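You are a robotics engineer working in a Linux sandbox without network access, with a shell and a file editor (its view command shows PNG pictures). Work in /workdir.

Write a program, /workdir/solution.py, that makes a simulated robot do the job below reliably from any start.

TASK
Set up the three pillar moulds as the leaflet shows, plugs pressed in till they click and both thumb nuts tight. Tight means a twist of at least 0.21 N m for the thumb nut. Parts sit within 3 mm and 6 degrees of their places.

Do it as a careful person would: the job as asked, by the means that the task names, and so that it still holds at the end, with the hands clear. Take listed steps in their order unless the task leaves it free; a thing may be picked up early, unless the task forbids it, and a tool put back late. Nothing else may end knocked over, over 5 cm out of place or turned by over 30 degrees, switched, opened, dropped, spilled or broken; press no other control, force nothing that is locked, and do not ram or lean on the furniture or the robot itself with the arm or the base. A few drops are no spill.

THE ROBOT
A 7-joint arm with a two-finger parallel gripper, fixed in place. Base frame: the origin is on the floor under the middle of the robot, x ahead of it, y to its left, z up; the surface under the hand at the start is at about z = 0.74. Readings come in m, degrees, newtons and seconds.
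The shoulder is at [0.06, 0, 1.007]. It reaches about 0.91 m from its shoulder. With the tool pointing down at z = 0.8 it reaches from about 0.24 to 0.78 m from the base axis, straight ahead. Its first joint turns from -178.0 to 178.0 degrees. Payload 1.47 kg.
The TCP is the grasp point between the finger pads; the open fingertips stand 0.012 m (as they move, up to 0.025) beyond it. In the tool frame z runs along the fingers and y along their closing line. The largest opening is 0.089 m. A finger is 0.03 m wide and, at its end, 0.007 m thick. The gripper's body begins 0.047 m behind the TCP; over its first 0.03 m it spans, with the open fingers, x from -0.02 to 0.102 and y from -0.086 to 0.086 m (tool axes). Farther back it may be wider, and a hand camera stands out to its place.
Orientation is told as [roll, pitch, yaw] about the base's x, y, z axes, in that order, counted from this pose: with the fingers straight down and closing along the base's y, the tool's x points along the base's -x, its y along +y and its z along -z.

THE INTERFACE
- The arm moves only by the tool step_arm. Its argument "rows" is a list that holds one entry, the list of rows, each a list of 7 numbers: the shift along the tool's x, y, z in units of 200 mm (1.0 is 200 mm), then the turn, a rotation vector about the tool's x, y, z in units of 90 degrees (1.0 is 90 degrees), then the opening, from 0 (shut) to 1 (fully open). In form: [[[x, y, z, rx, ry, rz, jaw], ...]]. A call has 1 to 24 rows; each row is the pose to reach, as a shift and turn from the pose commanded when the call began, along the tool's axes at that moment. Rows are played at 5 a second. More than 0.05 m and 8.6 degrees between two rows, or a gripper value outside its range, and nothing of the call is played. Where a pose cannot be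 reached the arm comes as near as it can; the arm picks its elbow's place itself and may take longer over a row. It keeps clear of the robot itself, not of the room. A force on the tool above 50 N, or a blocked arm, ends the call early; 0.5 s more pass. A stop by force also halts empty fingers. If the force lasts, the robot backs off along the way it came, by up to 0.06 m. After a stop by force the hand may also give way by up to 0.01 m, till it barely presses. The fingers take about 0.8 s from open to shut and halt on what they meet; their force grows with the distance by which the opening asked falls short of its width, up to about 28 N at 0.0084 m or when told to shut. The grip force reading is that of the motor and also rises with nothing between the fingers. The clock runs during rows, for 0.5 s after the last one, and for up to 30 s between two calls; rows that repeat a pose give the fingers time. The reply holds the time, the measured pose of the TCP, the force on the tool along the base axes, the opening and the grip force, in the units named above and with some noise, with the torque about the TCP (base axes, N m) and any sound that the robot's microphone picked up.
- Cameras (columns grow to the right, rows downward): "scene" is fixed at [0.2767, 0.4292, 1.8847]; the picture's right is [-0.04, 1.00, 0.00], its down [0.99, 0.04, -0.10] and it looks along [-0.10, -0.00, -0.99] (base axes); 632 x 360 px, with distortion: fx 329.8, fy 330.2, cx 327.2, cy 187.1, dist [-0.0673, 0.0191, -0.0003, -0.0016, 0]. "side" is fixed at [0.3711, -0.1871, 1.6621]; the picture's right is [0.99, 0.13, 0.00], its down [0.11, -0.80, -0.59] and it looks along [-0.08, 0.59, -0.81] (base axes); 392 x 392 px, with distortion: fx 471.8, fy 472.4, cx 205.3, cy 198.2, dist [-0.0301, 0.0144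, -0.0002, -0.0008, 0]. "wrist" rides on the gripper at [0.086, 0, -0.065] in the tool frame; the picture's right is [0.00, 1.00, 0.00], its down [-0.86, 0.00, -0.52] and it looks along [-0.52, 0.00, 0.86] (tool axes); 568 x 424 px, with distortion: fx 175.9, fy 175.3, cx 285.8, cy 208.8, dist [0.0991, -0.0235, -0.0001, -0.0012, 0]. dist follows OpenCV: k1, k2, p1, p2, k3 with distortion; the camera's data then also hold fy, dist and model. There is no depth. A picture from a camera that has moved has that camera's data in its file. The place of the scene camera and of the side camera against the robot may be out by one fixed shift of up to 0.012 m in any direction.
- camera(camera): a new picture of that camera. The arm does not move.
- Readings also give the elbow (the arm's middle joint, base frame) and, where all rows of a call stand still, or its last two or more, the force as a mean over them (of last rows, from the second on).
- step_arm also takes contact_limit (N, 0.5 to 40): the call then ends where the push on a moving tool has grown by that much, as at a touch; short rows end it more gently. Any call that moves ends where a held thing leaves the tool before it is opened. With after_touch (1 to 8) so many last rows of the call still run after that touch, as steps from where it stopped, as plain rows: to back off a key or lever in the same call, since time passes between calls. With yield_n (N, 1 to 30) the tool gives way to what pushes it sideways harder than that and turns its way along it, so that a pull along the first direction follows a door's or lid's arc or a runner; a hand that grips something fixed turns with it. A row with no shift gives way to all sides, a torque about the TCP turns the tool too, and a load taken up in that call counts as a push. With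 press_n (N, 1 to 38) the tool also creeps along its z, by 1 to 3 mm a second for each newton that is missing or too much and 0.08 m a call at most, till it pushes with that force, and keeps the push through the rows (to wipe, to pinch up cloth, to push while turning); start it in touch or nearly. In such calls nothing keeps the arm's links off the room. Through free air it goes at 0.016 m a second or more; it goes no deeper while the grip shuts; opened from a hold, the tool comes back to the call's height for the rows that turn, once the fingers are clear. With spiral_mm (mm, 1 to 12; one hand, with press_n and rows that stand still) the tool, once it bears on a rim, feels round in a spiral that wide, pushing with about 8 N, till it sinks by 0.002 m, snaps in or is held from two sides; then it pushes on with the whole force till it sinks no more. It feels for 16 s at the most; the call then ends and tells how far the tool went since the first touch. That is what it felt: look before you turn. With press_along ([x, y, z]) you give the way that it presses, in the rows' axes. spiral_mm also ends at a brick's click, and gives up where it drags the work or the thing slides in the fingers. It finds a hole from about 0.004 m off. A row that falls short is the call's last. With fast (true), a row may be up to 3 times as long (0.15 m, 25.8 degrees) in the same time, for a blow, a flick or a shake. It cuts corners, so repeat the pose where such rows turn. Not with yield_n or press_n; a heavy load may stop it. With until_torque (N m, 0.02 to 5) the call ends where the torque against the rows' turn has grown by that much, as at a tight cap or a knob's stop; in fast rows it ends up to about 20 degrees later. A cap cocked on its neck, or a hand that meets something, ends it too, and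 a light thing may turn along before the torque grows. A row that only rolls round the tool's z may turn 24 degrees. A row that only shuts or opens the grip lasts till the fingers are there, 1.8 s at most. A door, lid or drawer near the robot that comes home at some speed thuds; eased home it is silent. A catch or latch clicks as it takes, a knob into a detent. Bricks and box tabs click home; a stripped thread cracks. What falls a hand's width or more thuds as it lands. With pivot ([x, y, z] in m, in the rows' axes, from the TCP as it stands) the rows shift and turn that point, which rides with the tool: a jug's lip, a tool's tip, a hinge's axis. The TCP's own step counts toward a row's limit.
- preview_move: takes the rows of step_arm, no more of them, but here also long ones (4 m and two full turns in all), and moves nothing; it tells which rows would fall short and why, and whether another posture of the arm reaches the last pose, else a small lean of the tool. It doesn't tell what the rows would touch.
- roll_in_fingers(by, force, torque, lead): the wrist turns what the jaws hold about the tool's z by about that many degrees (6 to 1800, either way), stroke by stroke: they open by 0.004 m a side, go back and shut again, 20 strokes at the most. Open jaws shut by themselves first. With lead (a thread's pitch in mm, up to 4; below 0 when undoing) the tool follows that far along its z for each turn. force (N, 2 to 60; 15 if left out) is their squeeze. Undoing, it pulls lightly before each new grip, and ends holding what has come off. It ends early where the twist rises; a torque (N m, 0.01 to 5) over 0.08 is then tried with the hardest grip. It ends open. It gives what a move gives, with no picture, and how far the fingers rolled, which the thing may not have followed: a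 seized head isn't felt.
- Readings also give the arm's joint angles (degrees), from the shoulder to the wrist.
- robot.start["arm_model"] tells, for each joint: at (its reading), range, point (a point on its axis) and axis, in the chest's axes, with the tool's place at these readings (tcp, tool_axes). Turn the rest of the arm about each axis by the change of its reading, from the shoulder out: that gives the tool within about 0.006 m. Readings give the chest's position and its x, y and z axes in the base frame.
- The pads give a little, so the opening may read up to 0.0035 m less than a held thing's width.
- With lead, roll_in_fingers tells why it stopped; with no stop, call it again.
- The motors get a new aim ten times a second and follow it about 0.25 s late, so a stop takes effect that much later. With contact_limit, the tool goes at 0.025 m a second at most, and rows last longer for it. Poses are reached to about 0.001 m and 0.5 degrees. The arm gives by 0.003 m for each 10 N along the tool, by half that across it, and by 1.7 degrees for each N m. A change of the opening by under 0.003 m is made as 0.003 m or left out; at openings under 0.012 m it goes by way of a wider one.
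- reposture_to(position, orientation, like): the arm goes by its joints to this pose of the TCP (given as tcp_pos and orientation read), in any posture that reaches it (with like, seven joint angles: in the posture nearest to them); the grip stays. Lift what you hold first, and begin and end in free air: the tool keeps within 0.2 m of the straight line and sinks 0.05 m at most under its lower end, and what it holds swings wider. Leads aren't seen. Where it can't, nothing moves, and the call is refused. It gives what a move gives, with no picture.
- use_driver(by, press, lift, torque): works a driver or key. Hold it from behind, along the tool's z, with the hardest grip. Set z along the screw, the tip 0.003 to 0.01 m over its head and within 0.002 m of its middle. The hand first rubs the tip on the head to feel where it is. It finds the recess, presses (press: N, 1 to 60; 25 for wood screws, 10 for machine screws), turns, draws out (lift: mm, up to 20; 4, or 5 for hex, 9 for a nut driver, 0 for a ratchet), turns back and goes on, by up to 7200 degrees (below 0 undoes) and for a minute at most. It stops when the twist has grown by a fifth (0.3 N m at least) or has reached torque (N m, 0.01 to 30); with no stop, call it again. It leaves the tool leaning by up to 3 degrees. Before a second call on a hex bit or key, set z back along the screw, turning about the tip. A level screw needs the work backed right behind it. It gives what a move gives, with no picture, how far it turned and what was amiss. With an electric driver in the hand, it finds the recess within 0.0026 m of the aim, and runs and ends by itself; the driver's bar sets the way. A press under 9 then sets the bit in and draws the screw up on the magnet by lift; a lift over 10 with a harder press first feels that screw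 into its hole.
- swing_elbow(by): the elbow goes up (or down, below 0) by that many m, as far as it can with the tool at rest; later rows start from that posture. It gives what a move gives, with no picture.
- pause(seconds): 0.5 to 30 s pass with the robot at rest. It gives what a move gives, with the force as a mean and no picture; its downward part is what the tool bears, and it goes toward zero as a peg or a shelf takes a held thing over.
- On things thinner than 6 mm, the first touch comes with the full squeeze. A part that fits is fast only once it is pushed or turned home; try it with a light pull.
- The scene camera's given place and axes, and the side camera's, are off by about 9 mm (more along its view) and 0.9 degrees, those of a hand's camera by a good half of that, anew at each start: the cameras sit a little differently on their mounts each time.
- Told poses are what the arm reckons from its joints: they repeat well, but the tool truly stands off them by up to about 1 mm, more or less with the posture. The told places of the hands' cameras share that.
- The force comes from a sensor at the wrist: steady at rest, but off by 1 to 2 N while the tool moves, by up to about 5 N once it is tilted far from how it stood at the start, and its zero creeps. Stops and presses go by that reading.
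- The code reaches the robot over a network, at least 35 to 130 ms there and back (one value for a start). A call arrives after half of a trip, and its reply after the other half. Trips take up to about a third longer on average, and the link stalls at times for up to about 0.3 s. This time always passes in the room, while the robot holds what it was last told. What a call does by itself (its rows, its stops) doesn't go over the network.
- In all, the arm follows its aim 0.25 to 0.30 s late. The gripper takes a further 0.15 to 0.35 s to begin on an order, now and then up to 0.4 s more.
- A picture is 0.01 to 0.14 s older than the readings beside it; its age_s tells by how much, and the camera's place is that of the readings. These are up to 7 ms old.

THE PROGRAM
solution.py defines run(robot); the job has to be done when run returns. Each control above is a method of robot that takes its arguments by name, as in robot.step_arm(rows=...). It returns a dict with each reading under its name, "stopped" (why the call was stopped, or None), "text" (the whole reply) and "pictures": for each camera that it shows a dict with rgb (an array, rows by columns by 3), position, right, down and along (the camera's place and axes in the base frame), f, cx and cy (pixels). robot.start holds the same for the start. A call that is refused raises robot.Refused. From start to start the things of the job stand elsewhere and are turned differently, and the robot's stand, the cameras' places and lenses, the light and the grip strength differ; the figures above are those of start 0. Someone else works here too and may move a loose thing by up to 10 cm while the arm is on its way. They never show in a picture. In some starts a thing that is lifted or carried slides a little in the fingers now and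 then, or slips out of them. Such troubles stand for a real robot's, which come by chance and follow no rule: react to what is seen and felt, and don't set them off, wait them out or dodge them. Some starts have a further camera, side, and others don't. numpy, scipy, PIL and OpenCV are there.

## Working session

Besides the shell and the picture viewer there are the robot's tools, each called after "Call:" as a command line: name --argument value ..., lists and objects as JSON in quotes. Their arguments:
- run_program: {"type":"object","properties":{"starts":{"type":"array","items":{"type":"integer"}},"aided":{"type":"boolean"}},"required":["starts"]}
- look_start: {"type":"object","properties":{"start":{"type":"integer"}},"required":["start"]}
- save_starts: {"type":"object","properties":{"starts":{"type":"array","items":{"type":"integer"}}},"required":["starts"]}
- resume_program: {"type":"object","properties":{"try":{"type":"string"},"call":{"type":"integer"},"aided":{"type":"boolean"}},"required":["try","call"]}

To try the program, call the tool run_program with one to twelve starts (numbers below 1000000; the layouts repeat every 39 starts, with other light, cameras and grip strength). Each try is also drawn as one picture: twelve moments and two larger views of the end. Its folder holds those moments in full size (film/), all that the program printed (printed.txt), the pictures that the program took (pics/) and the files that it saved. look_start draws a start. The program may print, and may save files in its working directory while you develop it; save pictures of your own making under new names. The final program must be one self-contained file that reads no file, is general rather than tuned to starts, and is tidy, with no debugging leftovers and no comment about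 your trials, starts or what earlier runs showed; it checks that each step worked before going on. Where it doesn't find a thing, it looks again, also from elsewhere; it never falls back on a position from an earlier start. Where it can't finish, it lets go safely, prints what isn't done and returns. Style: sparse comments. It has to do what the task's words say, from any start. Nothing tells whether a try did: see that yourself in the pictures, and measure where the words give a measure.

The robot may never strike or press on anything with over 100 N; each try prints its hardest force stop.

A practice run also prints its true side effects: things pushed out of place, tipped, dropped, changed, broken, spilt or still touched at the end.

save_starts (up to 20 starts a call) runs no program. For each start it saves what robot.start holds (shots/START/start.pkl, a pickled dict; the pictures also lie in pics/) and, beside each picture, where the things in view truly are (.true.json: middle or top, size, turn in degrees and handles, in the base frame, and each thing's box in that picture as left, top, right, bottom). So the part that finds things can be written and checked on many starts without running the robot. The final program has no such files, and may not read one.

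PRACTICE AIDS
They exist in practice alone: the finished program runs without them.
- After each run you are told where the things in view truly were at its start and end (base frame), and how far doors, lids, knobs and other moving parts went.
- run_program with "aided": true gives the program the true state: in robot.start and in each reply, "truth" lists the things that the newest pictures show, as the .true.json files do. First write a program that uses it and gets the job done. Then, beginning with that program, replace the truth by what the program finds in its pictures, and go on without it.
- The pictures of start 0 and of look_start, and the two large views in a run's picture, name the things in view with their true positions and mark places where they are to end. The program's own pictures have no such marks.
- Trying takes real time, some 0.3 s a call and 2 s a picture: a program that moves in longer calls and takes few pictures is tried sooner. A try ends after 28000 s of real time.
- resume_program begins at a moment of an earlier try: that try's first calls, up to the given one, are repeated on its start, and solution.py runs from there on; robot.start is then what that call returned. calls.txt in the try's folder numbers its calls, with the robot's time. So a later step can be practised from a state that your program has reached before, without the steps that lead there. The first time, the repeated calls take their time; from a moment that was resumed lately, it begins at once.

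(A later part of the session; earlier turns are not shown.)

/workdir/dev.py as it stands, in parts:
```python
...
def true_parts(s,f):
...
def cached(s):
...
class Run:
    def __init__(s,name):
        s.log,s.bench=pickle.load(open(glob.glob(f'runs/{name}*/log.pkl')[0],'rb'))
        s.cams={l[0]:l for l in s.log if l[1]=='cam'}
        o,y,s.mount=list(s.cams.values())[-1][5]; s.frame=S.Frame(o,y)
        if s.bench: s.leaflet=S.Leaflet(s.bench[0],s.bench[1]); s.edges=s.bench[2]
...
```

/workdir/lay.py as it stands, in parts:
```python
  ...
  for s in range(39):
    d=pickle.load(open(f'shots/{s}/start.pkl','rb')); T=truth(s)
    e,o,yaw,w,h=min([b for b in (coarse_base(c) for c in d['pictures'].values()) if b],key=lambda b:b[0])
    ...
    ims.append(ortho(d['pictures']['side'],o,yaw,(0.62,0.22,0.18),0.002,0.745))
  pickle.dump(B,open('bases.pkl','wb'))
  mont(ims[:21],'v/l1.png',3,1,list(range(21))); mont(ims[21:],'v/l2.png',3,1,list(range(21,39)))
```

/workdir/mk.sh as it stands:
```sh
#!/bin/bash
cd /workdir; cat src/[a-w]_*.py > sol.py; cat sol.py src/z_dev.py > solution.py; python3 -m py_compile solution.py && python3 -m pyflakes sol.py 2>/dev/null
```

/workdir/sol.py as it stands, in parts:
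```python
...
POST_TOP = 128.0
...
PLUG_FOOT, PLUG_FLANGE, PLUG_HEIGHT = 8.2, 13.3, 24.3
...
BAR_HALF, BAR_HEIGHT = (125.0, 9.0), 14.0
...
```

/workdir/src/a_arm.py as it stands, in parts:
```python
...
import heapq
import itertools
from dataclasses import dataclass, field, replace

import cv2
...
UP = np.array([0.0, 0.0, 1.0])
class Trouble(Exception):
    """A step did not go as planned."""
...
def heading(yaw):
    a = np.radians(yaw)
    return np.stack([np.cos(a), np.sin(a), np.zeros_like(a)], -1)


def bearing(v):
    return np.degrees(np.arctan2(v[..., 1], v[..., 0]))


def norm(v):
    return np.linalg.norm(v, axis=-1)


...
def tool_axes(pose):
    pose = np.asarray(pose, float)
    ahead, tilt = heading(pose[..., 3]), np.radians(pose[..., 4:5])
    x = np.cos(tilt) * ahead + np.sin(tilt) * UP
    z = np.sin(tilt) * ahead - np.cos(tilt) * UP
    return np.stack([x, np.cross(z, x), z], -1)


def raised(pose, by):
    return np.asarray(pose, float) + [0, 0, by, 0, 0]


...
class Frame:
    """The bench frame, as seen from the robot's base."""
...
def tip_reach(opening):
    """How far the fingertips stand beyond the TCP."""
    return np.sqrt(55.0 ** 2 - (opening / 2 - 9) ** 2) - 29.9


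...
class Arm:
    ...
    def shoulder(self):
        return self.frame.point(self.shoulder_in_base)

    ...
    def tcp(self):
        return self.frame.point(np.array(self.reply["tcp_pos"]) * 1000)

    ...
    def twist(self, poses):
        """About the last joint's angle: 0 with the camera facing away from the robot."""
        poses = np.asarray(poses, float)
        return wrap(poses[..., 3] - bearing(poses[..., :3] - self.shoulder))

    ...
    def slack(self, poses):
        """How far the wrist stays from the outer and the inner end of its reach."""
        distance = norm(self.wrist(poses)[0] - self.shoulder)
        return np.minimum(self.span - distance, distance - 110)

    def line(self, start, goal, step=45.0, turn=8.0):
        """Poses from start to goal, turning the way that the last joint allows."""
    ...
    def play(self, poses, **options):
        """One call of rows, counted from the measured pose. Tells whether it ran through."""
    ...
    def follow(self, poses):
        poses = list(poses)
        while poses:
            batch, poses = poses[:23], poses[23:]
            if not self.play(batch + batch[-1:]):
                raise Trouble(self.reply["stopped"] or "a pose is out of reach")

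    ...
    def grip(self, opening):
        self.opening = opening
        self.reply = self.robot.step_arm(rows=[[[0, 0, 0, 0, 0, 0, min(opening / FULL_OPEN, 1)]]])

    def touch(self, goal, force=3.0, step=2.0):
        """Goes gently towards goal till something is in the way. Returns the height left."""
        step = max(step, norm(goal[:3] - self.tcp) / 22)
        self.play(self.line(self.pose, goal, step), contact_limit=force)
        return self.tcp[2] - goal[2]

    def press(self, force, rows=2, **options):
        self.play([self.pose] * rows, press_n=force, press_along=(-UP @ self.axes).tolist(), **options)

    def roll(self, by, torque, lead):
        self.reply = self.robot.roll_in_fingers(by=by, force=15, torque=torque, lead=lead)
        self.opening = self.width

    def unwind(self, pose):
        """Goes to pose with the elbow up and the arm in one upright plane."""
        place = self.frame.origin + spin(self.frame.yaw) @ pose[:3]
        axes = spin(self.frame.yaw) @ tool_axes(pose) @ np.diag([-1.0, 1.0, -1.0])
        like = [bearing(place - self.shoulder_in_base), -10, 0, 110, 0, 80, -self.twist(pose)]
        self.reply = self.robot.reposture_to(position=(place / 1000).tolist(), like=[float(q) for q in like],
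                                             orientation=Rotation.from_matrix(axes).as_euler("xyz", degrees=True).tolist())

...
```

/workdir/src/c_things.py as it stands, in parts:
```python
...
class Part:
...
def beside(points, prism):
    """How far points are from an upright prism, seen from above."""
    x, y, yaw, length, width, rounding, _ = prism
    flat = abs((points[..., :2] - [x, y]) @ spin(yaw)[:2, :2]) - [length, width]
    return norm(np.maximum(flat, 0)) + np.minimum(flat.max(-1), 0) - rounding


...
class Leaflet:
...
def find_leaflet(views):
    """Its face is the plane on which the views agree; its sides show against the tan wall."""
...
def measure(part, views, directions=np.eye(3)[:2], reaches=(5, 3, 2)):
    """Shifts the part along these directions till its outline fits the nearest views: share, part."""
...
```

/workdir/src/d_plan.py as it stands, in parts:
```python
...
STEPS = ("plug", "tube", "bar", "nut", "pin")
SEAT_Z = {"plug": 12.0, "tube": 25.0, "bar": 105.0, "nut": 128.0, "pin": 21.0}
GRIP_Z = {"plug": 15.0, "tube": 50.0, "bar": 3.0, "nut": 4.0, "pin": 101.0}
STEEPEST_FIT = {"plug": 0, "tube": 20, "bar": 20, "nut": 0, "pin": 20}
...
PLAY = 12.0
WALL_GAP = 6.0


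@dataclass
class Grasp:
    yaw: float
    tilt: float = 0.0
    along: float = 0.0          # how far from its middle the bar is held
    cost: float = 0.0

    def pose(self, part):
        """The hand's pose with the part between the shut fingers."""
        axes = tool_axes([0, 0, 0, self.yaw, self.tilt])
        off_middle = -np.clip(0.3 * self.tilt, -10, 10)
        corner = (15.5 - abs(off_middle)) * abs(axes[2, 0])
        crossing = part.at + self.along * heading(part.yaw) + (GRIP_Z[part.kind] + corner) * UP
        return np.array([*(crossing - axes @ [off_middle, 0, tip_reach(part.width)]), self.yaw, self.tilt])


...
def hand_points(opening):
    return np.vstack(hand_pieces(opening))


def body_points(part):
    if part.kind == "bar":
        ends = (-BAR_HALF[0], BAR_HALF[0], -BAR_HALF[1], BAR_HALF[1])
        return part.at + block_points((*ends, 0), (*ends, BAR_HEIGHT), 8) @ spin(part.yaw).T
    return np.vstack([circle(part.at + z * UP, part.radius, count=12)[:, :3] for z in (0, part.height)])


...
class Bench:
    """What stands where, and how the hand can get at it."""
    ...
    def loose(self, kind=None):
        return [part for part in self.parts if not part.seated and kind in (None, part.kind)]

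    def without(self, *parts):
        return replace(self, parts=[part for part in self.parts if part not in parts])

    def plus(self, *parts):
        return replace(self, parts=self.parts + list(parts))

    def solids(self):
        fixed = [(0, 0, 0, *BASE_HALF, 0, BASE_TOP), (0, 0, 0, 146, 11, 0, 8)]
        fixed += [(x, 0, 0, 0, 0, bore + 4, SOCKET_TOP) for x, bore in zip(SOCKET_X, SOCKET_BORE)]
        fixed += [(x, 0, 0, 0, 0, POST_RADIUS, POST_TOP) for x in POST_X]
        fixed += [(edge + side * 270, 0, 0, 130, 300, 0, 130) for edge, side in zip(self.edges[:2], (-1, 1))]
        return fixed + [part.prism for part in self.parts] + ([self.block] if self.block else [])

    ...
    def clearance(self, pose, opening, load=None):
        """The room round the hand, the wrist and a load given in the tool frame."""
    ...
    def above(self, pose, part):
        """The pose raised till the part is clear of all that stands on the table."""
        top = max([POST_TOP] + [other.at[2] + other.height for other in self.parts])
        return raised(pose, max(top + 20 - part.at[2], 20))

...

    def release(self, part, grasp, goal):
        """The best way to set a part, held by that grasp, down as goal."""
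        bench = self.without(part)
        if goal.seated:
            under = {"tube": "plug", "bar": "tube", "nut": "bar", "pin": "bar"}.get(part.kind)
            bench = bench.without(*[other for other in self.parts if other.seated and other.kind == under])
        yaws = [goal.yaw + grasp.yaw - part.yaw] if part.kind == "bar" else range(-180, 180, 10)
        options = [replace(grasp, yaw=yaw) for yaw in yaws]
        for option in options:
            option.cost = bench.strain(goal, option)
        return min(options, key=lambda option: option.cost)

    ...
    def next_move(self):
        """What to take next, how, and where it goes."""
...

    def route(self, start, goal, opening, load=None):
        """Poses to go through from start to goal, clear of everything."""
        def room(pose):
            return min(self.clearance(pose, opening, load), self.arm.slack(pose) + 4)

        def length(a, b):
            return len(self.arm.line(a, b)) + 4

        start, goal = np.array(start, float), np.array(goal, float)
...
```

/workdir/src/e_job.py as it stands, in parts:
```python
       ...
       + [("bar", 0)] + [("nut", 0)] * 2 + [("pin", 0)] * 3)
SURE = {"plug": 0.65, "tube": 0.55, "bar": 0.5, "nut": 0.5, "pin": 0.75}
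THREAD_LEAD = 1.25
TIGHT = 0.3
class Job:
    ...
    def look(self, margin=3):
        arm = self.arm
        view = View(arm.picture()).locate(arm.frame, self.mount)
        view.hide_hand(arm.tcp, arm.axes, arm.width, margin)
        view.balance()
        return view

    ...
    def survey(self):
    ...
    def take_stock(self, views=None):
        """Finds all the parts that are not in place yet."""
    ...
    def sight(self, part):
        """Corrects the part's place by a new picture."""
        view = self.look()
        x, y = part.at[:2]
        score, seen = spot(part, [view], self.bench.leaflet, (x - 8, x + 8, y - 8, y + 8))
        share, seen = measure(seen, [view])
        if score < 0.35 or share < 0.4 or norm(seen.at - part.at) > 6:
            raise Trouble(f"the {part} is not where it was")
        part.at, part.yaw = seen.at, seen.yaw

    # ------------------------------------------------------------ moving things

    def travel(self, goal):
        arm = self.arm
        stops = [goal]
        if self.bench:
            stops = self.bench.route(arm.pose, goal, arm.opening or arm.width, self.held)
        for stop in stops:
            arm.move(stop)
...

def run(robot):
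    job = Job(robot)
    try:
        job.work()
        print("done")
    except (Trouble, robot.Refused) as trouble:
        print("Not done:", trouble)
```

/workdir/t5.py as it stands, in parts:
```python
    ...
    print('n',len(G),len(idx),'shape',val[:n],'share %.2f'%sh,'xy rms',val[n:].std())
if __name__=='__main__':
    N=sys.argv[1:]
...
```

```bash
cd /workdir && python3 - <<'E'
p='src/d_plan.py'; s=open(p).read()
s=s.replace("WALL_GAP = 6.0\n","WALL_GAP = 6.0\nPASSING = 12.0\nCARRY_Z, EMPTY_Z = 18.0, 150.0\n")
s=s.replace('''    cost: float = 0.0

    def pose(self, part):''','''    cost: float = 0.0
    shift: tuple = (0.0, 0.0, 0.0)    # how far the part sits off its planned place, in the tool frame

    def pose(self, part):''')
s=s.replace("axes @ [off_middle, 0, tip_reach(part.width)]), self.yaw","axes @ np.add(self.shift, [off_middle, 0, tip_reach(part.width)])), self.yaw")
s=s.replace('''        yaws = [goal.yaw + grasp.yaw - part.yaw] if part.kind == "bar" else range(-180, 180, 10)
''','''        yaws = range(-180, 180, 10)
        if part.kind == "bar":
            yaws = [goal.yaw + grasp.yaw - part.yaw]
        elif part.kind == "nut" and goal.seated:
            yaws = self.stroke(goal)[:1]
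''')
s=s.replace('''    def release(self, part, grasp, goal):''','''    def stroke(self, nut):
        """The hand's first and last yaw in the widest free clockwise turn of a nut on its post."""
        bench = replace(self, parts=[])
        nut = replace(nut, at=np.array([*nut.at[:2], BAR_TOP]))
        yaws = bearing(nut.at - self.arm.shoulder) + np.arange(160, -161, -10)
        free = [bench.clearance(Grasp(yaw).pose(nut) + 15 * np.eye(5)[2] * 0, nut.width + PLAY + 4) > 6 for yaw in yaws]
        turns = [(yaws[a], yaws[b]) for a in range(len(yaws)) for b in range(a, min(a + 18, len(yaws))) if all(free[a:b + 1])]
        return max(turns, key=lambda turn: turn[0] - turn[1] - 0.01 * abs(sum(turn) - 2 * yaws[16]), default=(yaws[16],) * 2)

    def release(self, part, grasp, goal):'''.replace(" + 15 * np.eye(5)[2] * 0",""))
s=s.replace('GRIP_Z = {','BAR_TOP = SEAT_Z["bar"] + BAR_HEIGHT\nGRIP_Z = {')
a=s.index("    def route(self")
s=s[:a]+'''    def lifted(self, pose, opening, load):
        """The pose raised till the hand and its load pass over everything. Loads are carried low."""
        points = hand_points(round(opening))[::3]
        points = pose[:3] + (points if load is None else np.vstack([points, load])) @ tool_axes(pose).T
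        lift = max(0, (EMPTY_Z if load is None else CARRY_Z) - points[:, 2].min())
        for prism in self.solids():
            low = points[points[:, 2] < prism[6] + PASSING - lift]
            if len(low) and beside(pose, prism) < 300:
                lift = max(lift, prism[6] + PASSING - low[beside(low, prism) < PASSING, 2].min(initial=np.inf))
        return raised(pose, lift)

    def route(self, start, goal, opening, load=None):
        """Poses from start to a place at or over goal, clear of everything."""
        def room(pose):
            return min(self.clearance(pose, opening, load), self.arm.slack(pose) + 4)

        def steps(a, b):
            return self.arm.line(nodes[a], nodes[b], 40 if load is None else 24)

        @functools.lru_cache(None)
        def leg(a, b):
            poses = []
            for pose in steps(a, b):
                poses.append(self.lifted(pose, opening, load))
                if room(poses[-1]) < needed:
                    return np.inf, []
            return sum(1 + (pose[2] - z) / 25 * (load is not None) for pose in poses) + 1, poses

        z = min(start[2], goal[2])
        ends = [np.array([*end[:2], z, *end[3:]]) for end in (start, goal)]
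        first, last = (self.lifted(np.array(end), opening, load) for end in (start, goal))
        needed = min(PASSING - 4, room(first) - 1, room(last) - 1)
        hubs = [np.array([x, y, z, end[3], tilt]) for end in ends for y in (-15.0, -60.0)
                for x in (end[0], 0.6 * end[0] + 0.4 * self.arm.shoulder[0])
                for tilt in {round(end[4]), round(end[4]) if load is not None else 0}]
        nodes = ends + [hub for hub in hubs if abs(self.arm.twist(hub)) < 172]
        queue, reached = [(0, 0, [0])], set()
        while queue:
            _, checked, path = heapq.heappop(queue)
            if path[-1] in reached:
                continue
            cost = sum(leg(a, b)[0] for a, b in zip(path, path[1:]))
            if not checked:
                if np.isfinite(cost):
                    heapq.heappush(queue, (cost + (path[-1] != 1) * len(steps(path[-1], 1)), 1, path))
            elif path[-1] == 1:
                poses = np.array([first] + [pose for a, b in zip(path, path[1:]) for pose in leg(a, b)[1]])
                poses[-1, 2] = max(poses[-1, 2], last[2])
                apart = abs(np.subtract.outer(*[np.arange(len(poses))] * 2))
                poses[:, 2] = (poses[:, 2] - 25 * np.maximum(apart - 1, 0)).max(1)
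                return [*self.arm.line(start, poses[0], 30), *poses]
            else:
                reached.add(path[-1])
                for k in set(range(len(nodes))) - reached:
                    rest = len(steps(path[-1], k)) + (k != 1) * len(steps(k, 1))
                    heapq.heappush(queue, (cost + rest, 0, path + [k]))
        raise Trouble("there is no clear way for the hand")
'''
open(p,'w').write(s)

p='src/e_job.py'; s=open(p).read()
s=s.replace('"bar": 0.5, "nut": 0.5,','"bar": 0.5, "nut": 0.35,')
a=s.index("    # ------------------------------------------------------------ moving things"); b=s.index("def run(robot)")
s=s[:a]+'''    def in_hand(self):
        """The held part, where the grasp has it."""
        part, grasp = self.held
        pose = self.arm.pose
        now = replace(part, yaw=part.yaw + pose[3] - grasp.yaw)
        return replace(now, at=part.at + pose[:3] - replace(grasp, yaw=pose[3], tilt=pose[4]).pose(now)[:3])

    def check_hold(self, directions, guesses):
        """Sees how far the held part sits off its place in the fingers along one of the directions."""
        part, grasp = self.held
        if part.kind != "pin":
            views, expected = [self.look(1)], self.in_hand()
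            share, seen = max((measure(replace(expected, at=expected.at + guess * directions[0]), views, directions, (3, 2))
                               for guess in guesses), key=lambda fit: fit[0])
            if share > 0.5:
                grasp.shift = grasp.shift + (seen.at - expected.at) @ self.arm.axes * [1, 0, 1]

    # ------------------------------------------------------------ moving things

    def travel(self, goal):
        arm = self.arm
        if not self.bench:
            return arm.move(goal)
        load = (body_points(self.in_hand()) - arm.tcp) @ arm.axes if self.held else None
        arm.follow(self.bench.route(arm.pose, goal, arm.opening or arm.width, load))

    def straighten(self):
        arm = self.arm
        azimuth = bearing(-arm.shoulder)
        pose = np.array([*(arm.shoulder + 300 * heading(azimuth))[:2], 400, azimuth, 0])
        self.travel(pose)
        arm.unwind(pose)

    def reach_down(self, pose, part):
        if self.arm.touch(pose, 5, 4) > 2:
            raise Trouble(f"something is in the way of the hand at the {part}")

    def pick(self, part, grasp):
        arm, bench = self.arm, self.bench
        turn = grasp.yaw - part.yaw
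        arm.opening = part.width + PLAY
        self.travel(bench.above(grasp.pose(part), part))
        self.sight(part)
        self.reach_down(raised(grasp.pose(part), part.height - GRIP_Z[part.kind] + 25), part)
        self.sight(part)
        if part.kind == "bar":
            grasp.yaw = part.yaw + turn
        pose = grasp.pose(part)
        arm.move(raised(pose, arm.tcp[2] - pose[2] - 12))
        self.reach_down(pose, part)
        arm.grip(0)
        if abs(arm.width - part.width) > 2.5:
            raise Trouble(f"the grip missed the {part}")
        bench.parts.remove(part)
        grasp.shift = (pose[:3] - arm.tcp) @ arm.axes * [1, 0, 1]
        self.held = part, grasp
        self.check_hold([heading(grasp.yaw), heading(grasp.yaw + 90)], (0, -3, 3))

    def carry(self, goal, height):
        """Brings the held part this far over goal. Returns the hand's pose with the part at goal."""
        part, grasp = self.held
        yaw = self.bench.release(part, grasp, goal).yaw
        self.travel(raised(replace(grasp, yaw=yaw).pose(goal), height + 8))
        self.check_hold([-UP, heading(yaw + 90)], (0, 4, 8, 12))
        pose = replace(grasp, yaw=yaw).pose(goal)
        self.arm.move(raised(pose, height), 30)
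        return pose

    def let_go(self, part):
        arm = self.arm
        arm.grip(part.width + PLAY)
        self.held = None
        self.bench.parts.append(part)
        arm.move(raised(arm.pose, part.height - GRIP_Z[part.kind] + 25), 20)
        share, seen = measure(part, [self.look()], [UP, heading(arm.pose[3] + 90)], (4, 3, 2))
        if part.seated and (share < 0.4 or norm(seen.at - part.at) > 5):
            print(f"the {part} does not sit right", share, seen.at - part.at)

    def set_down(self, goal):
        pose = self.carry(goal, 10)
        if self.arm.touch(raised(pose, -6)) > 12:
            raise Trouble(f"there is no room to set the {goal} down")

    def fit_plug(self, goal):
        arm = self.arm
        pose = self.carry(goal, 15)
        if arm.touch(raised(pose, -3), 4) > 6.5:
            arm.press(30, spiral_mm=4)
        for force in (25, 38, 38):
            if "snap" not in arm.reply.get("heard", ""):
                arm.press(force, 12)
        if "snap" not in arm.reply.get("heard", ""):
            raise Trouble(f"the {goal} does not click")

    def slide_on(self, goal, depth, force):
        arm = self.arm
        pose = self.carry(goal, depth + 8)
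        for _ in range(3):
            if arm.touch(np.r_[arm.tcp[:2], pose[2] - 4, pose[3:]]) < 7:
                return
            arm.press(force, spiral_mm=4)
        raise Trouble(f"the {goal} does not go home")

    def fit_tube(self, goal):
        self.slide_on(goal, PLUG_HEIGHT - PLUG_FLANGE, 12)

    def fit_bar(self, goal):
        self.slide_on(goal, POST_TOP - SEAT_Z["bar"], 10)

    def fit_nut(self, goal):
        arm = self.arm
        arm.touch(raised(self.carry(goal, 8), -6))
        arm.press(8, spiral_mm=3)
        goal.at[2] -= 2
        if self.screw(goal, 1700, 15):
            raise Trouble("a nut binds on its post")

    def screw(self, nut, angle, force):
        """Turns a nut down by that angle, or till it is tight, and tells which."""
        arm = self.arm
        first, last = self.bench.stroke(nut)
        slips = 0
        while angle > 10:
            if arm.opening:
                arm.move(Grasp(first).pose(nut))
            turned = arm.roll(min(angle, first - last), force, TIGHT, THREAD_LEAD)
            nut.at[2] = max(nut.at[2] - THREAD_LEAD * turned / 360, BAR_TOP)
            angle -= turned
            stop = arm.reply["stopped"] or ""
            slips += "slip" in stop
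            if "torque asked" in stop or slips > 3 and float(re.search(r"([\\d.]+) N m", stop)[1]) > 0.23:
                return True
            if stop and "slip" not in stop or slips > 6:
                raise Trouble(stop)
        return False

    def tighten(self, nut):
        arm = self.arm
        pose = Grasp(self.bench.stroke(nut)[0]).pose(nut)
        arm.opening = nut.width + PLAY
        self.travel(raised(pose, 25))
        self.reach_down(pose, nut)
        if not self.screw(nut, 1500, 40):
            raise Trouble("a nut does not get tight")

    def fit_pin(self, goal):
        arm = self.arm
        depth = BAR_TOP - SEAT_Z["pin"]
        pose = self.carry(goal, depth + 14)
        ahead, aside = heading(pose[3]), heading(pose[3] + 90)
        offsets = [1.2 * (i + j % 2 / 2) * ahead + j * aside for i in range(-5, 6) for j in range(-3, 4)]
        for offset in sorted(offsets, key=lambda offset: np.hypot(offset @ ahead, 2.2 * offset @ aside))[:40]:
            aim = pose + [*offset, 0, 0]
            arm.move(np.r_[aim[:2], arm.tcp[2], aim[3:]])
            if arm.touch(raised(aim, depth - 8), 1.5, 1) < 2:
                break
            arm.move(raised(arm.pose, 3))
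        else:
            raise Trouble("a pin does not find its hole")
        if arm.touch(raised(aim, -3), 3, 5) > 15:
            raise Trouble("a pin does not go home")

    def transfer(self, part, grasp, goal):
        self.pick(part, grasp)
        fit = getattr(self, "fit_" + part.kind) if goal.seated else self.set_down
        fit(goal)
        self.let_go(goal)

    def work(self):
        arm = self.arm
        self.survey()
        tight = False
        for _ in range(36):
            if arm.wound:
                self.straighten()
            if not tight and all(part.kind == "pin" for part in self.bench.loose()):
                nuts = [part for part in self.bench.parts if part.kind == "nut"]
                for nut in (nuts[1], nuts[0], nuts[1]):
                    self.tighten(nut)
                tight = True
            if not self.bench.loose():
                break
            move = self.bench.next_move()
            try:
                self.transfer(*move)
            except Trouble as trouble:
                print(trouble)
                if self.held and "left the tool" not in str(trouble):
                    raise
                self.held = None
                arm.opening = move[0].width + PLAY
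                arm.move(raised(arm.pose, max(0, 190 - arm.tcp[2])))
                self.take_stock()
        self.straighten()


'''+s[b:]
open(p,'w').write(s)
p='src/a_arm.py'; s=open(p).read()
s=s.replace("import itertools\n","import itertools\nimport re\n")
s=s.replace('''    def roll(self, by, torque, lead):
        self.reply = self.robot.roll_in_fingers(by=by, force=15, torque=torque, lead=lead)
        self.opening = self.width
''','''    def roll(self, by, force, torque, lead):
        self.reply = self.robot.roll_in_fingers(by=float(by), force=force, torque=torque, lead=lead)
        self.opening = self.width
        return abs(self.reply["fingers rolled"])
''')
s=s.replace('''        self.play(self.line(self.pose, goal, step), contact_limit=force)
''','''        self.play(self.line(self.pose, goal, step), contact_limit=force)
        if "left the tool" in (self.reply["stopped"] or ""):
            raise Trouble(self.reply["stopped"])
''')
open(p,'w').write(s)
E
cat > t3.py <<'E'
from dev import *
B=pickle.load(open('bases.pkl','rb'))
def bench(s):
    class R: start=pickle.load(open(f'shots/{s}/start.pkl','rb'))
    arm=S.Arm(R); logs=[l for l in sorted(glob.glob(f'runs/*_start*/log.pkl')) if int(re.search(r'start(\d+)',l)[1])==s and l[5:8]>'013']
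    fn=f'cache/b{s}.pkl'
    if logs and not os.path.exists(fn):
        r=Run(logs[-1].split('/')[1]+'/'[:0])
        if r.bench: pickle.dump((r.frame.origin,r.frame.yaw,r.leaflet.at,r.leaflet.yaw),open(fn,'wb'))
    lf=None
    if os.path.exists(fn): o,y,la,ly=pickle.load(open(fn,'rb')); f=S.Frame(o,y); lf=S.Leaflet(la,ly)
    elif glob.glob(f'runs/011_start{s}/log.pkl'): f,m,V,L=cached(s); lf=S.find_leaflet(V); pickle.dump((f.origin,f.yaw,lf.at,lf.yaw),open(fn,'wb'))
    else: o,yaw=B[s]; f=S.Frame(np.array([o[0]*1000,o[1]*1000,740]),np.round(np.degrees(yaw)/45)*45-90)
    arm.frame=f; T=true_parts(s,f)
    if lf is None:
        lf=S.Leaflet(np.array([0,110.,0]),0)
        for p,y in T.get('leaflet',[]): lf=S.Leaflet((p-47.5*S.heading(y+90))*[1,1,0],y)
    parts=[S.Part(k.rstrip('012'),int(k[-1]) if k[-1] in '012' else 0,p*[1,1,0]+[0,0,8*(k=='pin')],y if k=='bar' else 0) for k,l in T.items() if k not in('leaflet','block') for p,y in l]
    P=np.array([p.at for p in parts if p.kind=='pin']); d=max([a-b for a in P for b in P],key=S.norm)
    return S.Bench(arm,lf,np.array([-485,485,-114,max(207,max(p.at[1]+p.radius+1 for p in parts))]),parts,(*P.mean(0)[:2],S.bearing(d),65,25,0,40))
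H={'plug':23,'tube':27,'bar':39,'nut':16,'pin':120}
if __name__=='__main__':
  for s in map(int,sys.argv[1:]):
    b=bench(s); t=time.time(); out=[]; pose=np.array([300,-20,300,90,0.]); pose[0]=b.arm.shoulder[0]
    try:
        for _ in range(25):
            if not b.loose(): break
            part,g,goal=b.next_move(); r=b.release(part,g,goal)
            P=g.pose(part); C=S.raised(r.pose(goal),H[part.kind] if goal.seated else 18)
            out.append('%s%d%s %d/%d:%d>%d:%d'%(part.kind[:2],part.size,'' if goal.seated else '*(%d,%d)'%tuple(goal.at[:2]),g.yaw,g.tilt,g.cost,r.yaw,r.cost))
            b.route(pose,b.above(P,part),part.width+12); load=(S.body_points(part)-P[:3])@S.tool_axes(P)
            w=np.array(b.without(part).route(P,C,part.width,load)); pose=C
            out[-1]+=' n%d h%d'%(len(w),w[:,2].mean()-P[2]+part.at[2])
            assert S.norm(np.diff(w[:,:3],axis=0)).max()<49.5
            if goal.seated and goal.kind=='nut': goal.at[2]=120; out[-1]+=' s%d..%d'%b.stroke(goal)
            b=b.without(part).plus(goal)
    except S.Trouble as e: out.append('FAIL '+str(e)+str([(str(p),p.at[:2].round()) for p in sorted(b.loose(),key=lambda p:S.STEPS.index(p.kind))][:2]))
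    print(s,len(b.parts),'|'.join(out),'%.0fs'%(time.time()-t),flush=True)
E
sed -i "s#glob.glob(f'runs/{name}\*/log.pkl')\[0\]#f'runs/{name}/log.pkl'#" dev.py; ./mk.sh; (python3 t3.py 0 5 > o1.txt 2>&1 & python3 t3.py 9 7 > o2.txt 2>&1; wait); cat o1.txt o2.txt
```

```text
0 12 pl0 -120/0:14>170:4 n11 h35|pl2*(-285,-24) 140/10:0>140:0 n6 h18|pl2 140/0:0>20:3 n23 h46|pl1*(-325,6) 140/20:0>140:0 n6 h18|pl1 140/0:4>140:3 n18 h42|tu1 130/0:0>110:0 n13 h96|tu0 120/0:0>150:0 n9 h34|tu2*(-385,6) 140/40:0>140:0 n7 h18|tu2 140/10:8>150:0 n25 h49|ba0 16/0:0>0:1 n16 h79|nu0 30/0:0>214:0 n37 h60 s214..44|nu0*(415,-9) -50/-10:13>60:0 n18 h92|nu0 60/0:0>190:0 n19 h69 s190..20|pi0 20/0:0>160:0 n30 h43|pi0 20/0:0>110:0 n22 h59|pi0 80/0:0>150:0 n19 h60 19s
5 12 pl2 100/0:0>20:3 n13 h42|pl1 150/0:0>140:4 n21 h59|pl0 90/0:0>170:4 n12 h29|tu0 130/0:0>140:0 n20 h59|tu2 120/0:0>40:0 n20 h31|tu1 -140/-10:0>150:0 n26 h30|ba0 -5/0:0>0:0 n19 h78|nu0 -160/0:9>199:0 n27 h106 s199..29|nu0*(275,126) -60/-20:5>10:5 n11 h18|nu0 30/0:0>171:0 n31 h94 s171..1|pi0 30/0:0>160:0 n27 h45|pi0 30/0:0>100:0 n22 h52|pi0 70/0:0>30:0 n11 h105 14s
9 12 nu0*(415,-54) -110/-10:9>40:0 n35 h48|pl2 130/0:0>20:3 n24 h26|pl1 140/0:0>140:3 n17 h48|pl0 140/0:0>150:18 n15 h41|tu1 140/0:0>100:0 n24 h25|tu2 150/0:0>40:0 n30 h29|tu0 -130/0:1>150:0 n13 h45|ba0 10/0:0>180:0 n26 h115|nu0 40/0:0>206:0 n27 h77 s206..36|nu0 -50/0:3>169:0 n40 h47 s169..0|pi0 20/0:0>160:0 n29 h43|pi0 30/0:0>100:0 n21 h57|pi0 60/0:0>30:0 n12 h101 18s
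7 12 pl2 100/0:0>20:3 n13 h27|pl1 140/0:0>140:4 n18 h56|pl0 170/0:0>170:4 n13 h52|tu2 130/0:0>40:0 n23 h33|tu0 150/0:1>140:0 n10 h112|tu1 140/0:3>150:0 n25 h32|ba0 2/0:0>180:0 n29 h100|nu0 40/0:0>201:0 n33 h64 s201..31|nu0 60/0:0>171:0 n27 h85 s171..1|pi0 20/0:0>160:0 n28 h44|pi0 20/0:0>100:0 n21 h53|pi0 70/0:0>30:0 n11 h107 13s
```

Call:
run_program --starts '[0,1,2,3,5,7,8,10,11,12]' --aided true

```text
start 0: the program ran to its end; ended at 907 s after 554 calls; force stops 0; side effects: none; picture: runs/017_start0/film.png
truly, at the start (base frame, m): slim mould tube middle [0.183, 0.386, 0.78], turned -164.0 degrees; wick pin middle [0.454, 0.32, 0.806], turned 136.0 degrees; medium mould tube middle [0.14, 0.613, 0.78], turned -107.0 degrees; wick pin middle [0.483, 0.292, 0.806], turned 136.0 degrees; wide mould tube middle [0.049, 0.812, 0.78], turned 61.0 degrees; wick pin middle [0.512, 0.265, 0.806], turned 136.0 degrees; wick bar middle [0.413, 0.237, 0.747], turned -29.0 degrees; mould plug middle [0.283, 0.499, 0.752], turned -29.0 degrees; mould plug middle [-0.003, 0.754, 0.752], turned 158.0 degrees; mould plug middle [0.059, 0.702, 0.752], turned -157.0 degrees; thumb nut middle [0.548, 0.367, 0.747], turned 99.0 degrees; thumb nut middle [0.609, 0.257, 0.747], turned -175.0 degrees; mould leaflet middle [0.354, 0.558, 0.89], turned -46.0 degrees
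truly, at the end (base frame, m): slim mould tube middle [0.19, 0.495, 0.805], turned -132.0 degrees; wick pin middle [0.454, 0.32, 0.806], turned 136.0 degrees; medium mould tube middle [0.233, 0.452, 0.805], turned -127.0 degrees; wick pin middle [0.483, 0.292, 0.806], turned 136.0 degrees; wide mould tube middle [0.281, 0.406, 0.805], turned 70.0 degrees; wick pin middle [0.512, 0.265, 0.806], turned 136.0 degrees; wick bar middle [0.237, 0.448, 0.852], turned -45.0 degrees; mould plug middle [0.19, 0.496, 0.765], turned -98.0 degrees; mould plug middle [0.233, 0.453, 0.765], turned 159.0 degrees; mould plug middle [0.281, 0.405, 0.765], turned 82.0 degrees; thumb nut middle [0.548, 0.367, 0.747], turned 99.0 degrees; thumb nut middle [0.609, 0.257, 0.747], turned -175.0 degrees; mould leaflet middle [0.354, 0.558, 0.89], turned -46.0 degrees
the nut is not where it was
the nut is not where it was
the nut is not where it was
the nut is not where it was
the nut is not where it was
the nut is not where it was
the nut is not where it was
the nut is not where it was
the nut is not where it was
the nut is not where it was
the nut is not where it was
the nut is not where it was
the nut is not where it was
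the nut is not where it was
the nut is not where it was
the nut is not where it was
the nut is not where it was
the nut is not where it was
the nut is not where it was
the nut is not where it was
Not done: it found no way there; nothing moved
t 907 cpu 60

start 1: the program ran to its end; ended at 915 s after 318 calls; force stops 0; side effects: none; picture: runs/017_start1/film.png
truly, at the start (base frame, m): slim mould tube middle [0.166, 0.462, 0.78], turned 144.0 degrees; wick pin middle [0.505, 0.221, 0.806], turned 145.0 degrees; medium mould tube middle [0.163, 0.642, 0.78], turned -152.0 degrees; wick pin middle [0.538, 0.199, 0.806], turned 145.0 degrees; wide mould tube middle [0.15, 0.743, 0.78], turned 149.0 degrees; wick pin middle [0.571, 0.176, 0.806], turned 145.0 degrees; wick bar middle [0.445, 0.142, 0.747], turned -54.0 degrees; mould plug middle [0.222, 0.694, 0.752], turned 163.0 degrees; mould plug middle [0.182, 0.543, 0.752], turned -103.0 degrees; mould plug middle [0.027, 0.642, 0.752], turned 96.0 degrees; thumb nut middle [0.597, 0.112, 0.747], turned -179.0 degrees; thumb nut middle [0.599, 0.275, 0.747], turned -150.0 degrees
truly, at the end (base frame, m): slim mould tube middle [0.261, 0.424, 0.805], turned -147.0 degrees; wick pin middle [0.351, 0.335, 0.819], turned -135.0 degrees; medium mould tube middle [0.304, 0.382, 0.805], turned 168.0 degrees; wick pin middle [0.304, 0.382, 0.819], turned -145.0 degrees; wide mould tube middle [0.351, 0.334, 0.805], turned -19.0 degrees; wick pin middle [0.26, 0.425, 0.819], turned -85.0 degrees; wick bar middle [0.308, 0.378, 0.852], turned -45.0 degrees; mould plug middle [0.261, 0.425, 0.765], turned 140.0 degrees; mould plug middle [0.304, 0.382, 0.765], turned -83.0 degrees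; mould plug middle [0.351, 0.334, 0.765], turned -23.0 degrees; thumb nut middle [0.387, 0.299, 0.866], turned 98.0 degrees; thumb nut middle [0.228, 0.457, 0.867], turned 133.0 degrees; mould leaflet middle [0.414, 0.5, 0.89], turned -46.0 degrees
the bar is not where it was
done
t 915 cpu 30

start 2: the program ran to its end; ended at 1264 s after 701 calls; force stops 0; side effects: none; picture: runs/017_start2/film.png
truly, at the start (base frame, m): slim mould tube middle [0.034, 0.802, 0.78], turned -109.0 degrees; wick pin middle [0.438, 0.402, 0.806], turned 131.0 degrees; medium mould tube middle [-0.018, 0.71, 0.78], turned -125.0 degrees; wick pin middle [0.464, 0.372, 0.806], turned 131.0 degrees; wide mould tube middle [0.142, 0.701, 0.78], turned -100.0 degrees; wick pin middle [0.491, 0.342, 0.806], turned 131.0 degrees; wick bar middle [0.481, 0.246, 0.747], turned 144.0 degrees; mould plug middle [0.086, 0.636, 0.752], turned 72.0 degrees; mould plug middle [0.142, 0.503, 0.752], turned 132.0 degrees; mould plug middle [0.285, 0.558, 0.752], turned -87.0 degrees; thumb nut middle [0.305, 0.369, 0.747], turned -174.0 degrees; thumb nut middle [0.392, 0.46, 0.747], turned 140.0 degrees; mould leaflet middle [0.385, 0.597, 0.89], turned -45.0 degrees
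truly, at the end (base frame, m): slim mould tube middle [0.226, 0.531, 0.805], turned -88.0 degrees; wick pin middle [0.438, 0.402, 0.806], turned 131.0 degrees; medium mould tube middle [0.268, 0.488, 0.805], turned -114.0 degrees; wick pin middle [0.464, 0.372, 0.806], turned 131.0 degrees; wide mould tube middle [0.316, 0.441, 0.805], turned -80.0 degrees; wick pin middle [0.491, 0.342, 0.806], turned 131.0 degrees; wick bar middle [0.271, 0.485, 0.852], turned -45.0 degrees; mould plug middle [0.226, 0.531, 0.765], turned 111.0 degrees; mould plug middle [0.269, 0.488, 0.765], turned 122.0 degrees; mould plug middle [0.316, 0.441, 0.765], turned 20.0 degrees; thumb nut middle [0.305, 0.369, 0.747], turned -174.0 degrees; thumb nut middle [0.193, 0.564, 0.868], turned -148.0 degrees
the nut is not where it was
the nut is not where it was
the nut is not where it was
the nut is not where it was
the nut is not where it was
the nut is not where it was
the nut is not where it was
the nut is not where it was
the nut is not where it was
the nut is not where it was
the nut is not where it was
the nut is not where it was
the nut is not where it was
the nut is not where it was
the nut is not where it was
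the nut is not where it was
the nut is not where it was
the nut is not where it was
the nut is not where it was
the nut is not where it was
the nut is not where it was
the nut is not where it was
the nut is not where it was
the nut is not where it was
the nut is not where it was
the nut is not where it was
done
t 1264 cpu 96

start 3: the program ran to its end; ended at 856 s after 297 calls; force stops 0; side effects: none; picture: runs/017_start3/film.png
truly, at the start (base frame, m): slim mould tube middle [0.142, 0.526, 0.78], turned 127.0 degrees; wick pin middle [0.527, 0.105, 0.806], turned 135.0 degrees; medium mould tube middle [0.118, 0.438, 0.78], turned -159.0 degrees; wick pin middle [0.555, 0.077, 0.806], turned 135.0 degrees; wide mould tube middle [0.172, 0.322, 0.78], turned 133.0 degrees; wick pin middle [0.583, 0.048, 0.806], turned 135.0 degrees; wick bar middle [0.535, -0.017, 0.747], turned -44.0 degrees; mould plug middle [0.241, 0.506, 0.752], turned 139.0 degrees; mould plug middle [0.065, 0.558, 0.752], turned -135.0 degrees; mould plug middle [0.008, 0.626, 0.752], turned 8.0 degrees; thumb nut middle [0.639, 0.143, 0.747], turned -126.0 degrees; thumb nut middle [0.636, -0.026, 0.747], turned 38.0 degrees; mould leaflet middle [0.489, 0.348, 0.89], turned -44.0 degrees; pin block middle [0.555, 0.078, 0.76], turned -45.0 degrees
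truly, at the end (base frame, m): slim mould tube middle [0.296, 0.319, 0.805], turned 147.0 degrees; wick pin middle [0.388, 0.228, 0.819], turned 105.0 degrees; medium mould tube middle [0.339, 0.276, 0.805], turned 161.0 degrees; wick pin middle [0.34, 0.277, 0.819], turned -156.0 degrees; wide mould tube middle [0.387, 0.228, 0.805], turned 52.0 degrees; wick pin middle [0.296, 0.318, 0.819], turned -85.0 degrees; wick bar middle [0.344, 0.272, 0.852], turned -45.0 degrees; mould plug middle [0.296, 0.319, 0.765], turned -171.0 degrees; mould plug middle [0.339, 0.276, 0.765], turned -145.0 degrees; mould plug middle [0.387, 0.228, 0.765], turned -112.0 degrees; thumb nut middle [0.422, 0.193, 0.866], turned 172.0 degrees; thumb nut middle [0.264, 0.351, 0.867], turned -71.0 degrees; mould leaflet middle [0.489, 0.348, 0.89], turned -44.0 degrees
truly, parts that move: brown carton right top flap turns from 90 (shut) to 0 (open) degrees: -0 at the start, -0 to -0 on the way, -0 at the end
done
t 856 cpu 29

start 5: the program ran to its end; ended at 888 s after 305 calls; force stops 0; side effects: none; picture: runs/017_start5/film.png
truly, at the start (base frame, m): slim mould tube middle [0.121, 0.649, 0.78], turned -75.0 degrees; wick pin middle [0.529, 0.176, 0.806], turned 144.0 degrees; medium mould tube middle [0.223, 0.64, 0.78], turned -146.0 degrees; wick pin middle [0.562, 0.153, 0.806], turned 144.0 degrees; wide mould tube middle [0.153, 0.514, 0.78], turned -121.0 degrees; wick pin middle [0.594, 0.129, 0.806], turned 144.0 degrees; wick bar middle [0.537, 0.059, 0.747], turned -50.0 degrees; mould plug middle [0.264, 0.327, 0.752], turned 0.0 degrees; mould plug middle [0.085, 0.56, 0.752], turned 23.0 degrees; mould plug middle [0.193, 0.388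, 0.752], turned 166.0 degrees; thumb nut middle [0.601, 0.262, 0.747], turned -119.0 degrees; thumb nut middle [0.674, 0.251, 0.747], turned 56.0 degrees; mould leaflet middle [0.424, 0.46, 0.89], turned -39.0 degrees; pin block middle [0.562, 0.154, 0.76], turned -36.0 degrees
truly, at the end (base frame, m): slim mould tube middle [0.296, 0.39, 0.805], turned -65.0 degrees; wick pin middle [0.387, 0.299, 0.819], turned 104.0 degrees; medium mould tube middle [0.34, 0.347, 0.805], turned 153.0 degrees; wick pin middle [0.339, 0.347, 0.819], turned -147.0 degrees; wide mould tube middle [0.387, 0.299, 0.805], turned 169.0 degrees; wick pin middle [0.297, 0.389, 0.819], turned -87.0 degrees; wick bar middle [0.343, 0.343, 0.852], turned -45.0 degrees; mould plug middle [0.296, 0.39, 0.765], turned 80.0 degrees; mould plug middle [0.339, 0.346, 0.765], turned 14.0 degrees; mould plug middle [0.387, 0.299, 0.765], turned 78.0 degrees; thumb nut middle [0.264, 0.422, 0.867], turned -8.0 degrees; thumb nut middle [0.422, 0.264, 0.866], turned -149.0 degrees; mould leaflet middle [0.424, 0.46, 0.89], turned -39.0 degrees
done
t 888 cpu 27

start 7: the program ran to its end; ended at 975 s after 670 calls; force stops 0; side effects: none; picture: runs/017_start7/film.png
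truly, at the start (base frame, m): slim mould tube middle [0.221, 0.441, 0.78], turned -45.0 degrees; wick pin middle [0.474, 0.182, 0.806], turned 135.0 degrees; medium mould tube middle [0.05, 0.671, 0.78], turned -152.0 degrees; wick pin middle [0.502, 0.153, 0.806], turned 135.0 degrees; wide mould tube middle [0.134, 0.62, 0.78], turned 98.0 degrees; wick pin middle [0.53, 0.125, 0.806], turned 135.0 degrees; wick bar middle [0.603, -0.031, 0.747], turned 137.0 degrees; mould plug middle [0.15, 0.46, 0.752], turned -78.0 degrees; mould plug middle [0.034, 0.542, 0.752], turned -14.0 degrees; mould plug middle [0.258, 0.252, 0.752], turned 71.0 degrees; thumb nut middle [0.603, 0.15, 0.747], turned 95.0 degrees; thumb nut middle [0.645, 0.113, 0.747], turned -106.0 degrees; pin block middle [0.502, 0.155, 0.76], turned -45.0 degrees; corner post middle [0.675, -0.251, 0.81], turned -45.0 degrees; top frame middle [0.566, -0.318, 0.746], turned -42.0 degrees
truly, at the end (base frame, m): slim mould tube middle [0.261, 0.354, 0.805], turned -28.0 degrees; wick pin middle [0.474, 0.182, 0.806], turned 135.0 degrees; medium mould tube middle [0.304, 0.311, 0.805], turned -142.0 degrees; wick pin middle [0.502, 0.153, 0.806], turned 135.0 degrees; wide mould tube middle [0.352, 0.264, 0.805], turned 7.0 degrees; wick pin middle [0.53, 0.125, 0.806], turned 135.0 degrees; wick bar middle [0.308, 0.307, 0.852], turned -45.0 degrees; mould plug middle [0.261, 0.354, 0.765], turned -78.0 degrees; mould plug middle [0.304, 0.311, 0.765], turned -10.0 degrees; mould plug middle [0.351, 0.264, 0.765], turned -9.0 degrees; thumb nut middle [0.603, 0.15, 0.747], turned 95.0 degrees; thumb nut middle [0.645, 0.113, 0.747], turned -106.0 degrees; mould leaflet middle [0.443,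 0.371, 0.89], turned -45.0 degrees
stopped in row 7: the held thing left the tool; the commanded pose is now the measured one
the wide tube is not where it was
the nut is not where it was
the nut is not where it was
the nut is not where it was
the nut is not where it was
the nut is not where it was
the nut is not where it was
the nut is not where it was
the nut is not where it was
the nut is not where it was
the nut is not where it was
the nut is not where it was
the nut is not where it was
the nut is not where it was
the nut is not where it was
the nut is not where it was
the nut is not where it was
the nut is not where it was
the nut is not where it was
the nut is not where it was
the nut is not where it was
the nut is not where it was
the nut is not where it was
the nut is not where it was
the nut is not where it was
the nut is not where it was
the nut is not where it was
the nut is not where it was
done
t 975 cpu 81

start 8: the program ran to its end; ended at 921 s after 331 calls; force stops 0; side effects: none; picture: runs/017_start8/film.png
truly, at the start (base frame, m): slim mould tube middle [0.175, 0.611, 0.78], turned 8.0 degrees; wick pin middle [0.419, 0.193, 0.806], turned 131.0 degrees; medium mould tube middle [-0.041, 0.636, 0.78], turned -148.0 degrees; wick pin middle [0.446, 0.163, 0.806], turned 131.0 degrees; wide mould tube middle [0.08, 0.717, 0.78], turned 3.0 degrees; wick pin middle [0.472, 0.133, 0.806], turned 131.0 degrees; wick bar middle [0.486, -0.024, 0.747], turned 120.0 degrees; mould plug middle [0.109, 0.588, 0.752], turned -125.0 degrees; mould plug middle [0.105, 0.425, 0.752], turned 96.0 degrees; mould plug middle [0.148, 0.517, 0.752], turned -166.0 degrees; thumb nut middle [0.547, 0.199, 0.747], turned -14.0 degrees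; thumb nut middle [0.342, 0.358, 0.747], turned -9.0 degrees; mould leaflet middle [0.385, 0.456, 0.89], turned -45.0 degrees
truly, at the end (base frame, m): slim mould tube middle [0.225, 0.39, 0.805], turned 33.0 degrees; wick pin middle [0.317, 0.299, 0.819], turned -147.0 degrees; medium mould tube middle [0.269, 0.347, 0.805], turned 173.0 degrees; wick pin middle [0.27, 0.347, 0.819], turned -139.0 degrees; wide mould tube middle [0.316, 0.3, 0.805], turned 13.0 degrees; wick pin middle [0.226, 0.39, 0.819], turned -89.0 degrees; wick bar middle [0.272, 0.344, 0.852], turned -45.0 degrees; mould plug middle [0.226, 0.39, 0.765], turned -55.0 degrees; mould plug middle [0.269, 0.346, 0.765], turned 113.0 degrees; mould plug middle [0.316, 0.299, 0.765], turned 80.0 degrees; thumb nut middle [0.351, 0.264, 0.866], turned 33.0 degrees; thumb nut middle [0.193, 0.422, 0.867], turned -123.0 degrees; mould leaflet middle [0.385, 0.456, 0.89], turned -45.0 degrees
stopped in row 15: the held thing left the tool; the commanded pose is now the measured one
done
t 921 cpu 35

start 10: the program ran to its end; ended at 907 s after 326 calls; force stops 0; side effects: none; picture: runs/017_start10/film.png
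truly, at the start (base frame, m): slim mould tube middle [0.231, 0.536, 0.78], turned 61.0 degrees; wick pin middle [0.493, 0.149, 0.806], turned 139.0 degrees; medium mould tube middle [0.024, 0.619, 0.78], turned 29.0 degrees; wick pin middle [0.523, 0.123, 0.806], turned 139.0 degrees; wide mould tube middle [0.147, 0.624, 0.78], turned -1.0 degrees; wick pin middle [0.553, 0.097, 0.806], turned 139.0 degrees; wick bar middle [0.526, 0.037, 0.747], turned -48.0 degrees; mould plug middle [0.084, 0.714, 0.752], turned 19.0 degrees; mould plug middle [0.173, 0.435, 0.752], turned 72.0 degrees; mould plug middle [0.087, 0.524, 0.752], turned -85.0 degrees; thumb nut middle [0.408, 0.07, 0.747], turned -143.0 degrees; thumb nut middle [0.331, 0.181, 0.747], turned -104.0 degrees; mould leaflet middle [0.455, 0.34, 0.89], turned -45.0 degrees; pin block middle [0.523, 0.124, 0.76], turned -41.0 degrees
truly, at the end (base frame, m): slim mould tube middle [0.261, 0.355, 0.805], turned 81.0 degrees; wick pin middle [0.352, 0.263, 0.819], turned 129.0 degrees; medium mould tube middle [0.304, 0.312, 0.805], turned 71.0 degrees; wick pin middle [0.304, 0.311, 0.819], turned -132.0 degrees; wide mould tube middle [0.352, 0.264, 0.805], turned -102.0 degrees; wick pin middle [0.261, 0.354, 0.819], turned -74.0 degrees; wick bar middle [0.308, 0.307, 0.852], turned -45.0 degrees; mould plug middle [0.261, 0.354, 0.765], turned 50.0 degrees; mould plug middle [0.304, 0.311, 0.765], turned 62.0 degrees; mould plug middle [0.351, 0.264, 0.765], turned 159.0 degrees; thumb nut middle [0.228, 0.387, 0.867], turned 121.0 degrees; thumb nut middle [0.387, 0.228, 0.866], turned 97.0 degrees; mould leaflet middle [0.455, 0.34, 0.89], turned -45.0 degrees
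stopped in row 12: the held thing left the tool; the commanded pose is now the measured one
done
t 907 cpu 35

start 11: the program ran to its end; ended at 959 s after 349 calls; force stops 0; side effects: none; picture: runs/017_start11/film.png
truly, at the start (base frame, m): slim mould tube middle [0.066, 0.457, 0.78], turned -93.0 degrees; wick pin middle [0.389, 0.275, 0.806], turned 135.0 degrees; medium mould tube middle [0.072, 0.673, 0.78], turned -179.0 degrees; wick pin middle [0.417, 0.246, 0.806], turned 135.0 degrees; wide mould tube middle [-0.041, 0.606, 0.78], turned 9.0 degrees; wick pin middle [0.445, 0.218, 0.806], turned 135.0 degrees; wick bar middle [0.369, 0.159, 0.747], turned -50.0 degrees; mould plug middle [0.015, 0.774, 0.752], turned -114.0 degrees; mould plug middle [-0.124, 0.684, 0.752], turned 48.0 degrees; mould plug middle [0.046, 0.577, 0.752], turned -48.0 degrees; thumb nut middle [0.511, 0.075, 0.747], turned -142.0 degrees; thumb nut middle [0.488, 0.358, 0.747], turned 60.0 degrees; mould leaflet middle [0.292, 0.521, 0.89], turned -43.0 degrees
truly, at the end (base frame, m): slim mould tube middle [0.155, 0.461, 0.805], turned -73.0 degrees; wick pin middle [0.246, 0.369, 0.819], turned -156.0 degrees; medium mould tube middle [0.198, 0.418, 0.805], turned 92.0 degrees; wick pin middle [0.199, 0.418, 0.819], turned -129.0 degrees; wide mould tube middle [0.246, 0.37, 0.805], turned 3.0 degrees; wick pin middle [0.155, 0.461, 0.819], turned -84.0 degrees; wick bar middle [0.202, 0.414, 0.852], turned -45.0 degrees; mould plug middle [0.155, 0.46, 0.765], turned -72.0 degrees; mould plug middle [0.198, 0.417, 0.765], turned 39.0 degrees; mould plug middle [0.245, 0.37, 0.764], turned 172.0 degrees; thumb nut middle [0.122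, 0.493, 0.867], turned 26.0 degrees; thumb nut middle [0.281, 0.334, 0.866], turned 125.0 degrees; mould leaflet middle [0.292, 0.521, 0.89], turned -43.0 degrees
the nut is not where it was
done
t 959 cpu 37

start 12: the program ran to its end; ended at 914 s after 324 calls; force stops 0; side effects: none; picture: runs/017_start12/film.png
truly, at the start (base frame, m): slim mould tube middle [0.485, 0.287, 0.78], turned -115.0 degrees; wick pin middle [0.419, -0.285, 0.806], turned 88.0 degrees; medium mould tube middle [0.436, 0.211, 0.78], turned 97.0 degrees; wick pin middle [0.418, -0.325, 0.806], turned 88.0 degrees; wide mould tube middle [0.327, 0.207, 0.78], turned 64.0 degrees; wick pin middle [0.417, -0.365, 0.806], turned 88.0 degrees; wick bar middle [0.351, -0.508, 0.747], turned 92.0 degrees; mould plug middle [0.313, 0.077, 0.752], turned 152.0 degrees; mould plug middle [0.406, 0.309, 0.752], turned -124.0 degrees; mould plug middle [0.447, -0.094, 0.752], turned -69.0 degrees; thumb nut middle [0.464, -0.487, 0.747], turned -26.0 degrees; thumb nut middle [0.544, -0.385, 0.747], turned -134.0 degrees; mould leaflet middle [0.545, -0.05, 0.89], turned -90.0 degrees
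truly, at the end (base frame, m): slim mould tube middle [0.385, 0.016, 0.805], turned -95.0 degrees; wick pin middle [0.385, -0.111, 0.819], turned 68.0 degrees; medium mould tube middle [0.385, -0.045, 0.805], turned 58.0 degrees; wick pin middle [0.385, -0.045, 0.819], turned 142.0 degrees; wide mould tube middle [0.385, -0.112, 0.805], turned -27.0 degrees; wick pin middle [0.386, 0.016, 0.819], turned -137.0 degrees; wick bar middle [0.385, -0.05, 0.852], turned -90.0 degrees; mould plug middle [0.385, 0.016, 0.765], turned -147.0 degrees; mould plug middle [0.385, -0.045, 0.765], turned -164.0 degrees; mould plug middle [0.385, -0.112, 0.765], turned 38.0 degrees; thumb nut middle [0.385, 0.062, 0.867], turned -160.0 degrees; thumb nut middle [0.385, -0.162, 0.866], turned 45.0 degrees; mould leaflet middle [0.545, -0.05, 0.89], turned -90.0 degrees
stopped in row 11: the held thing left the tool; the commanded pose is now the measured one
done
t 914 cpu 32
```

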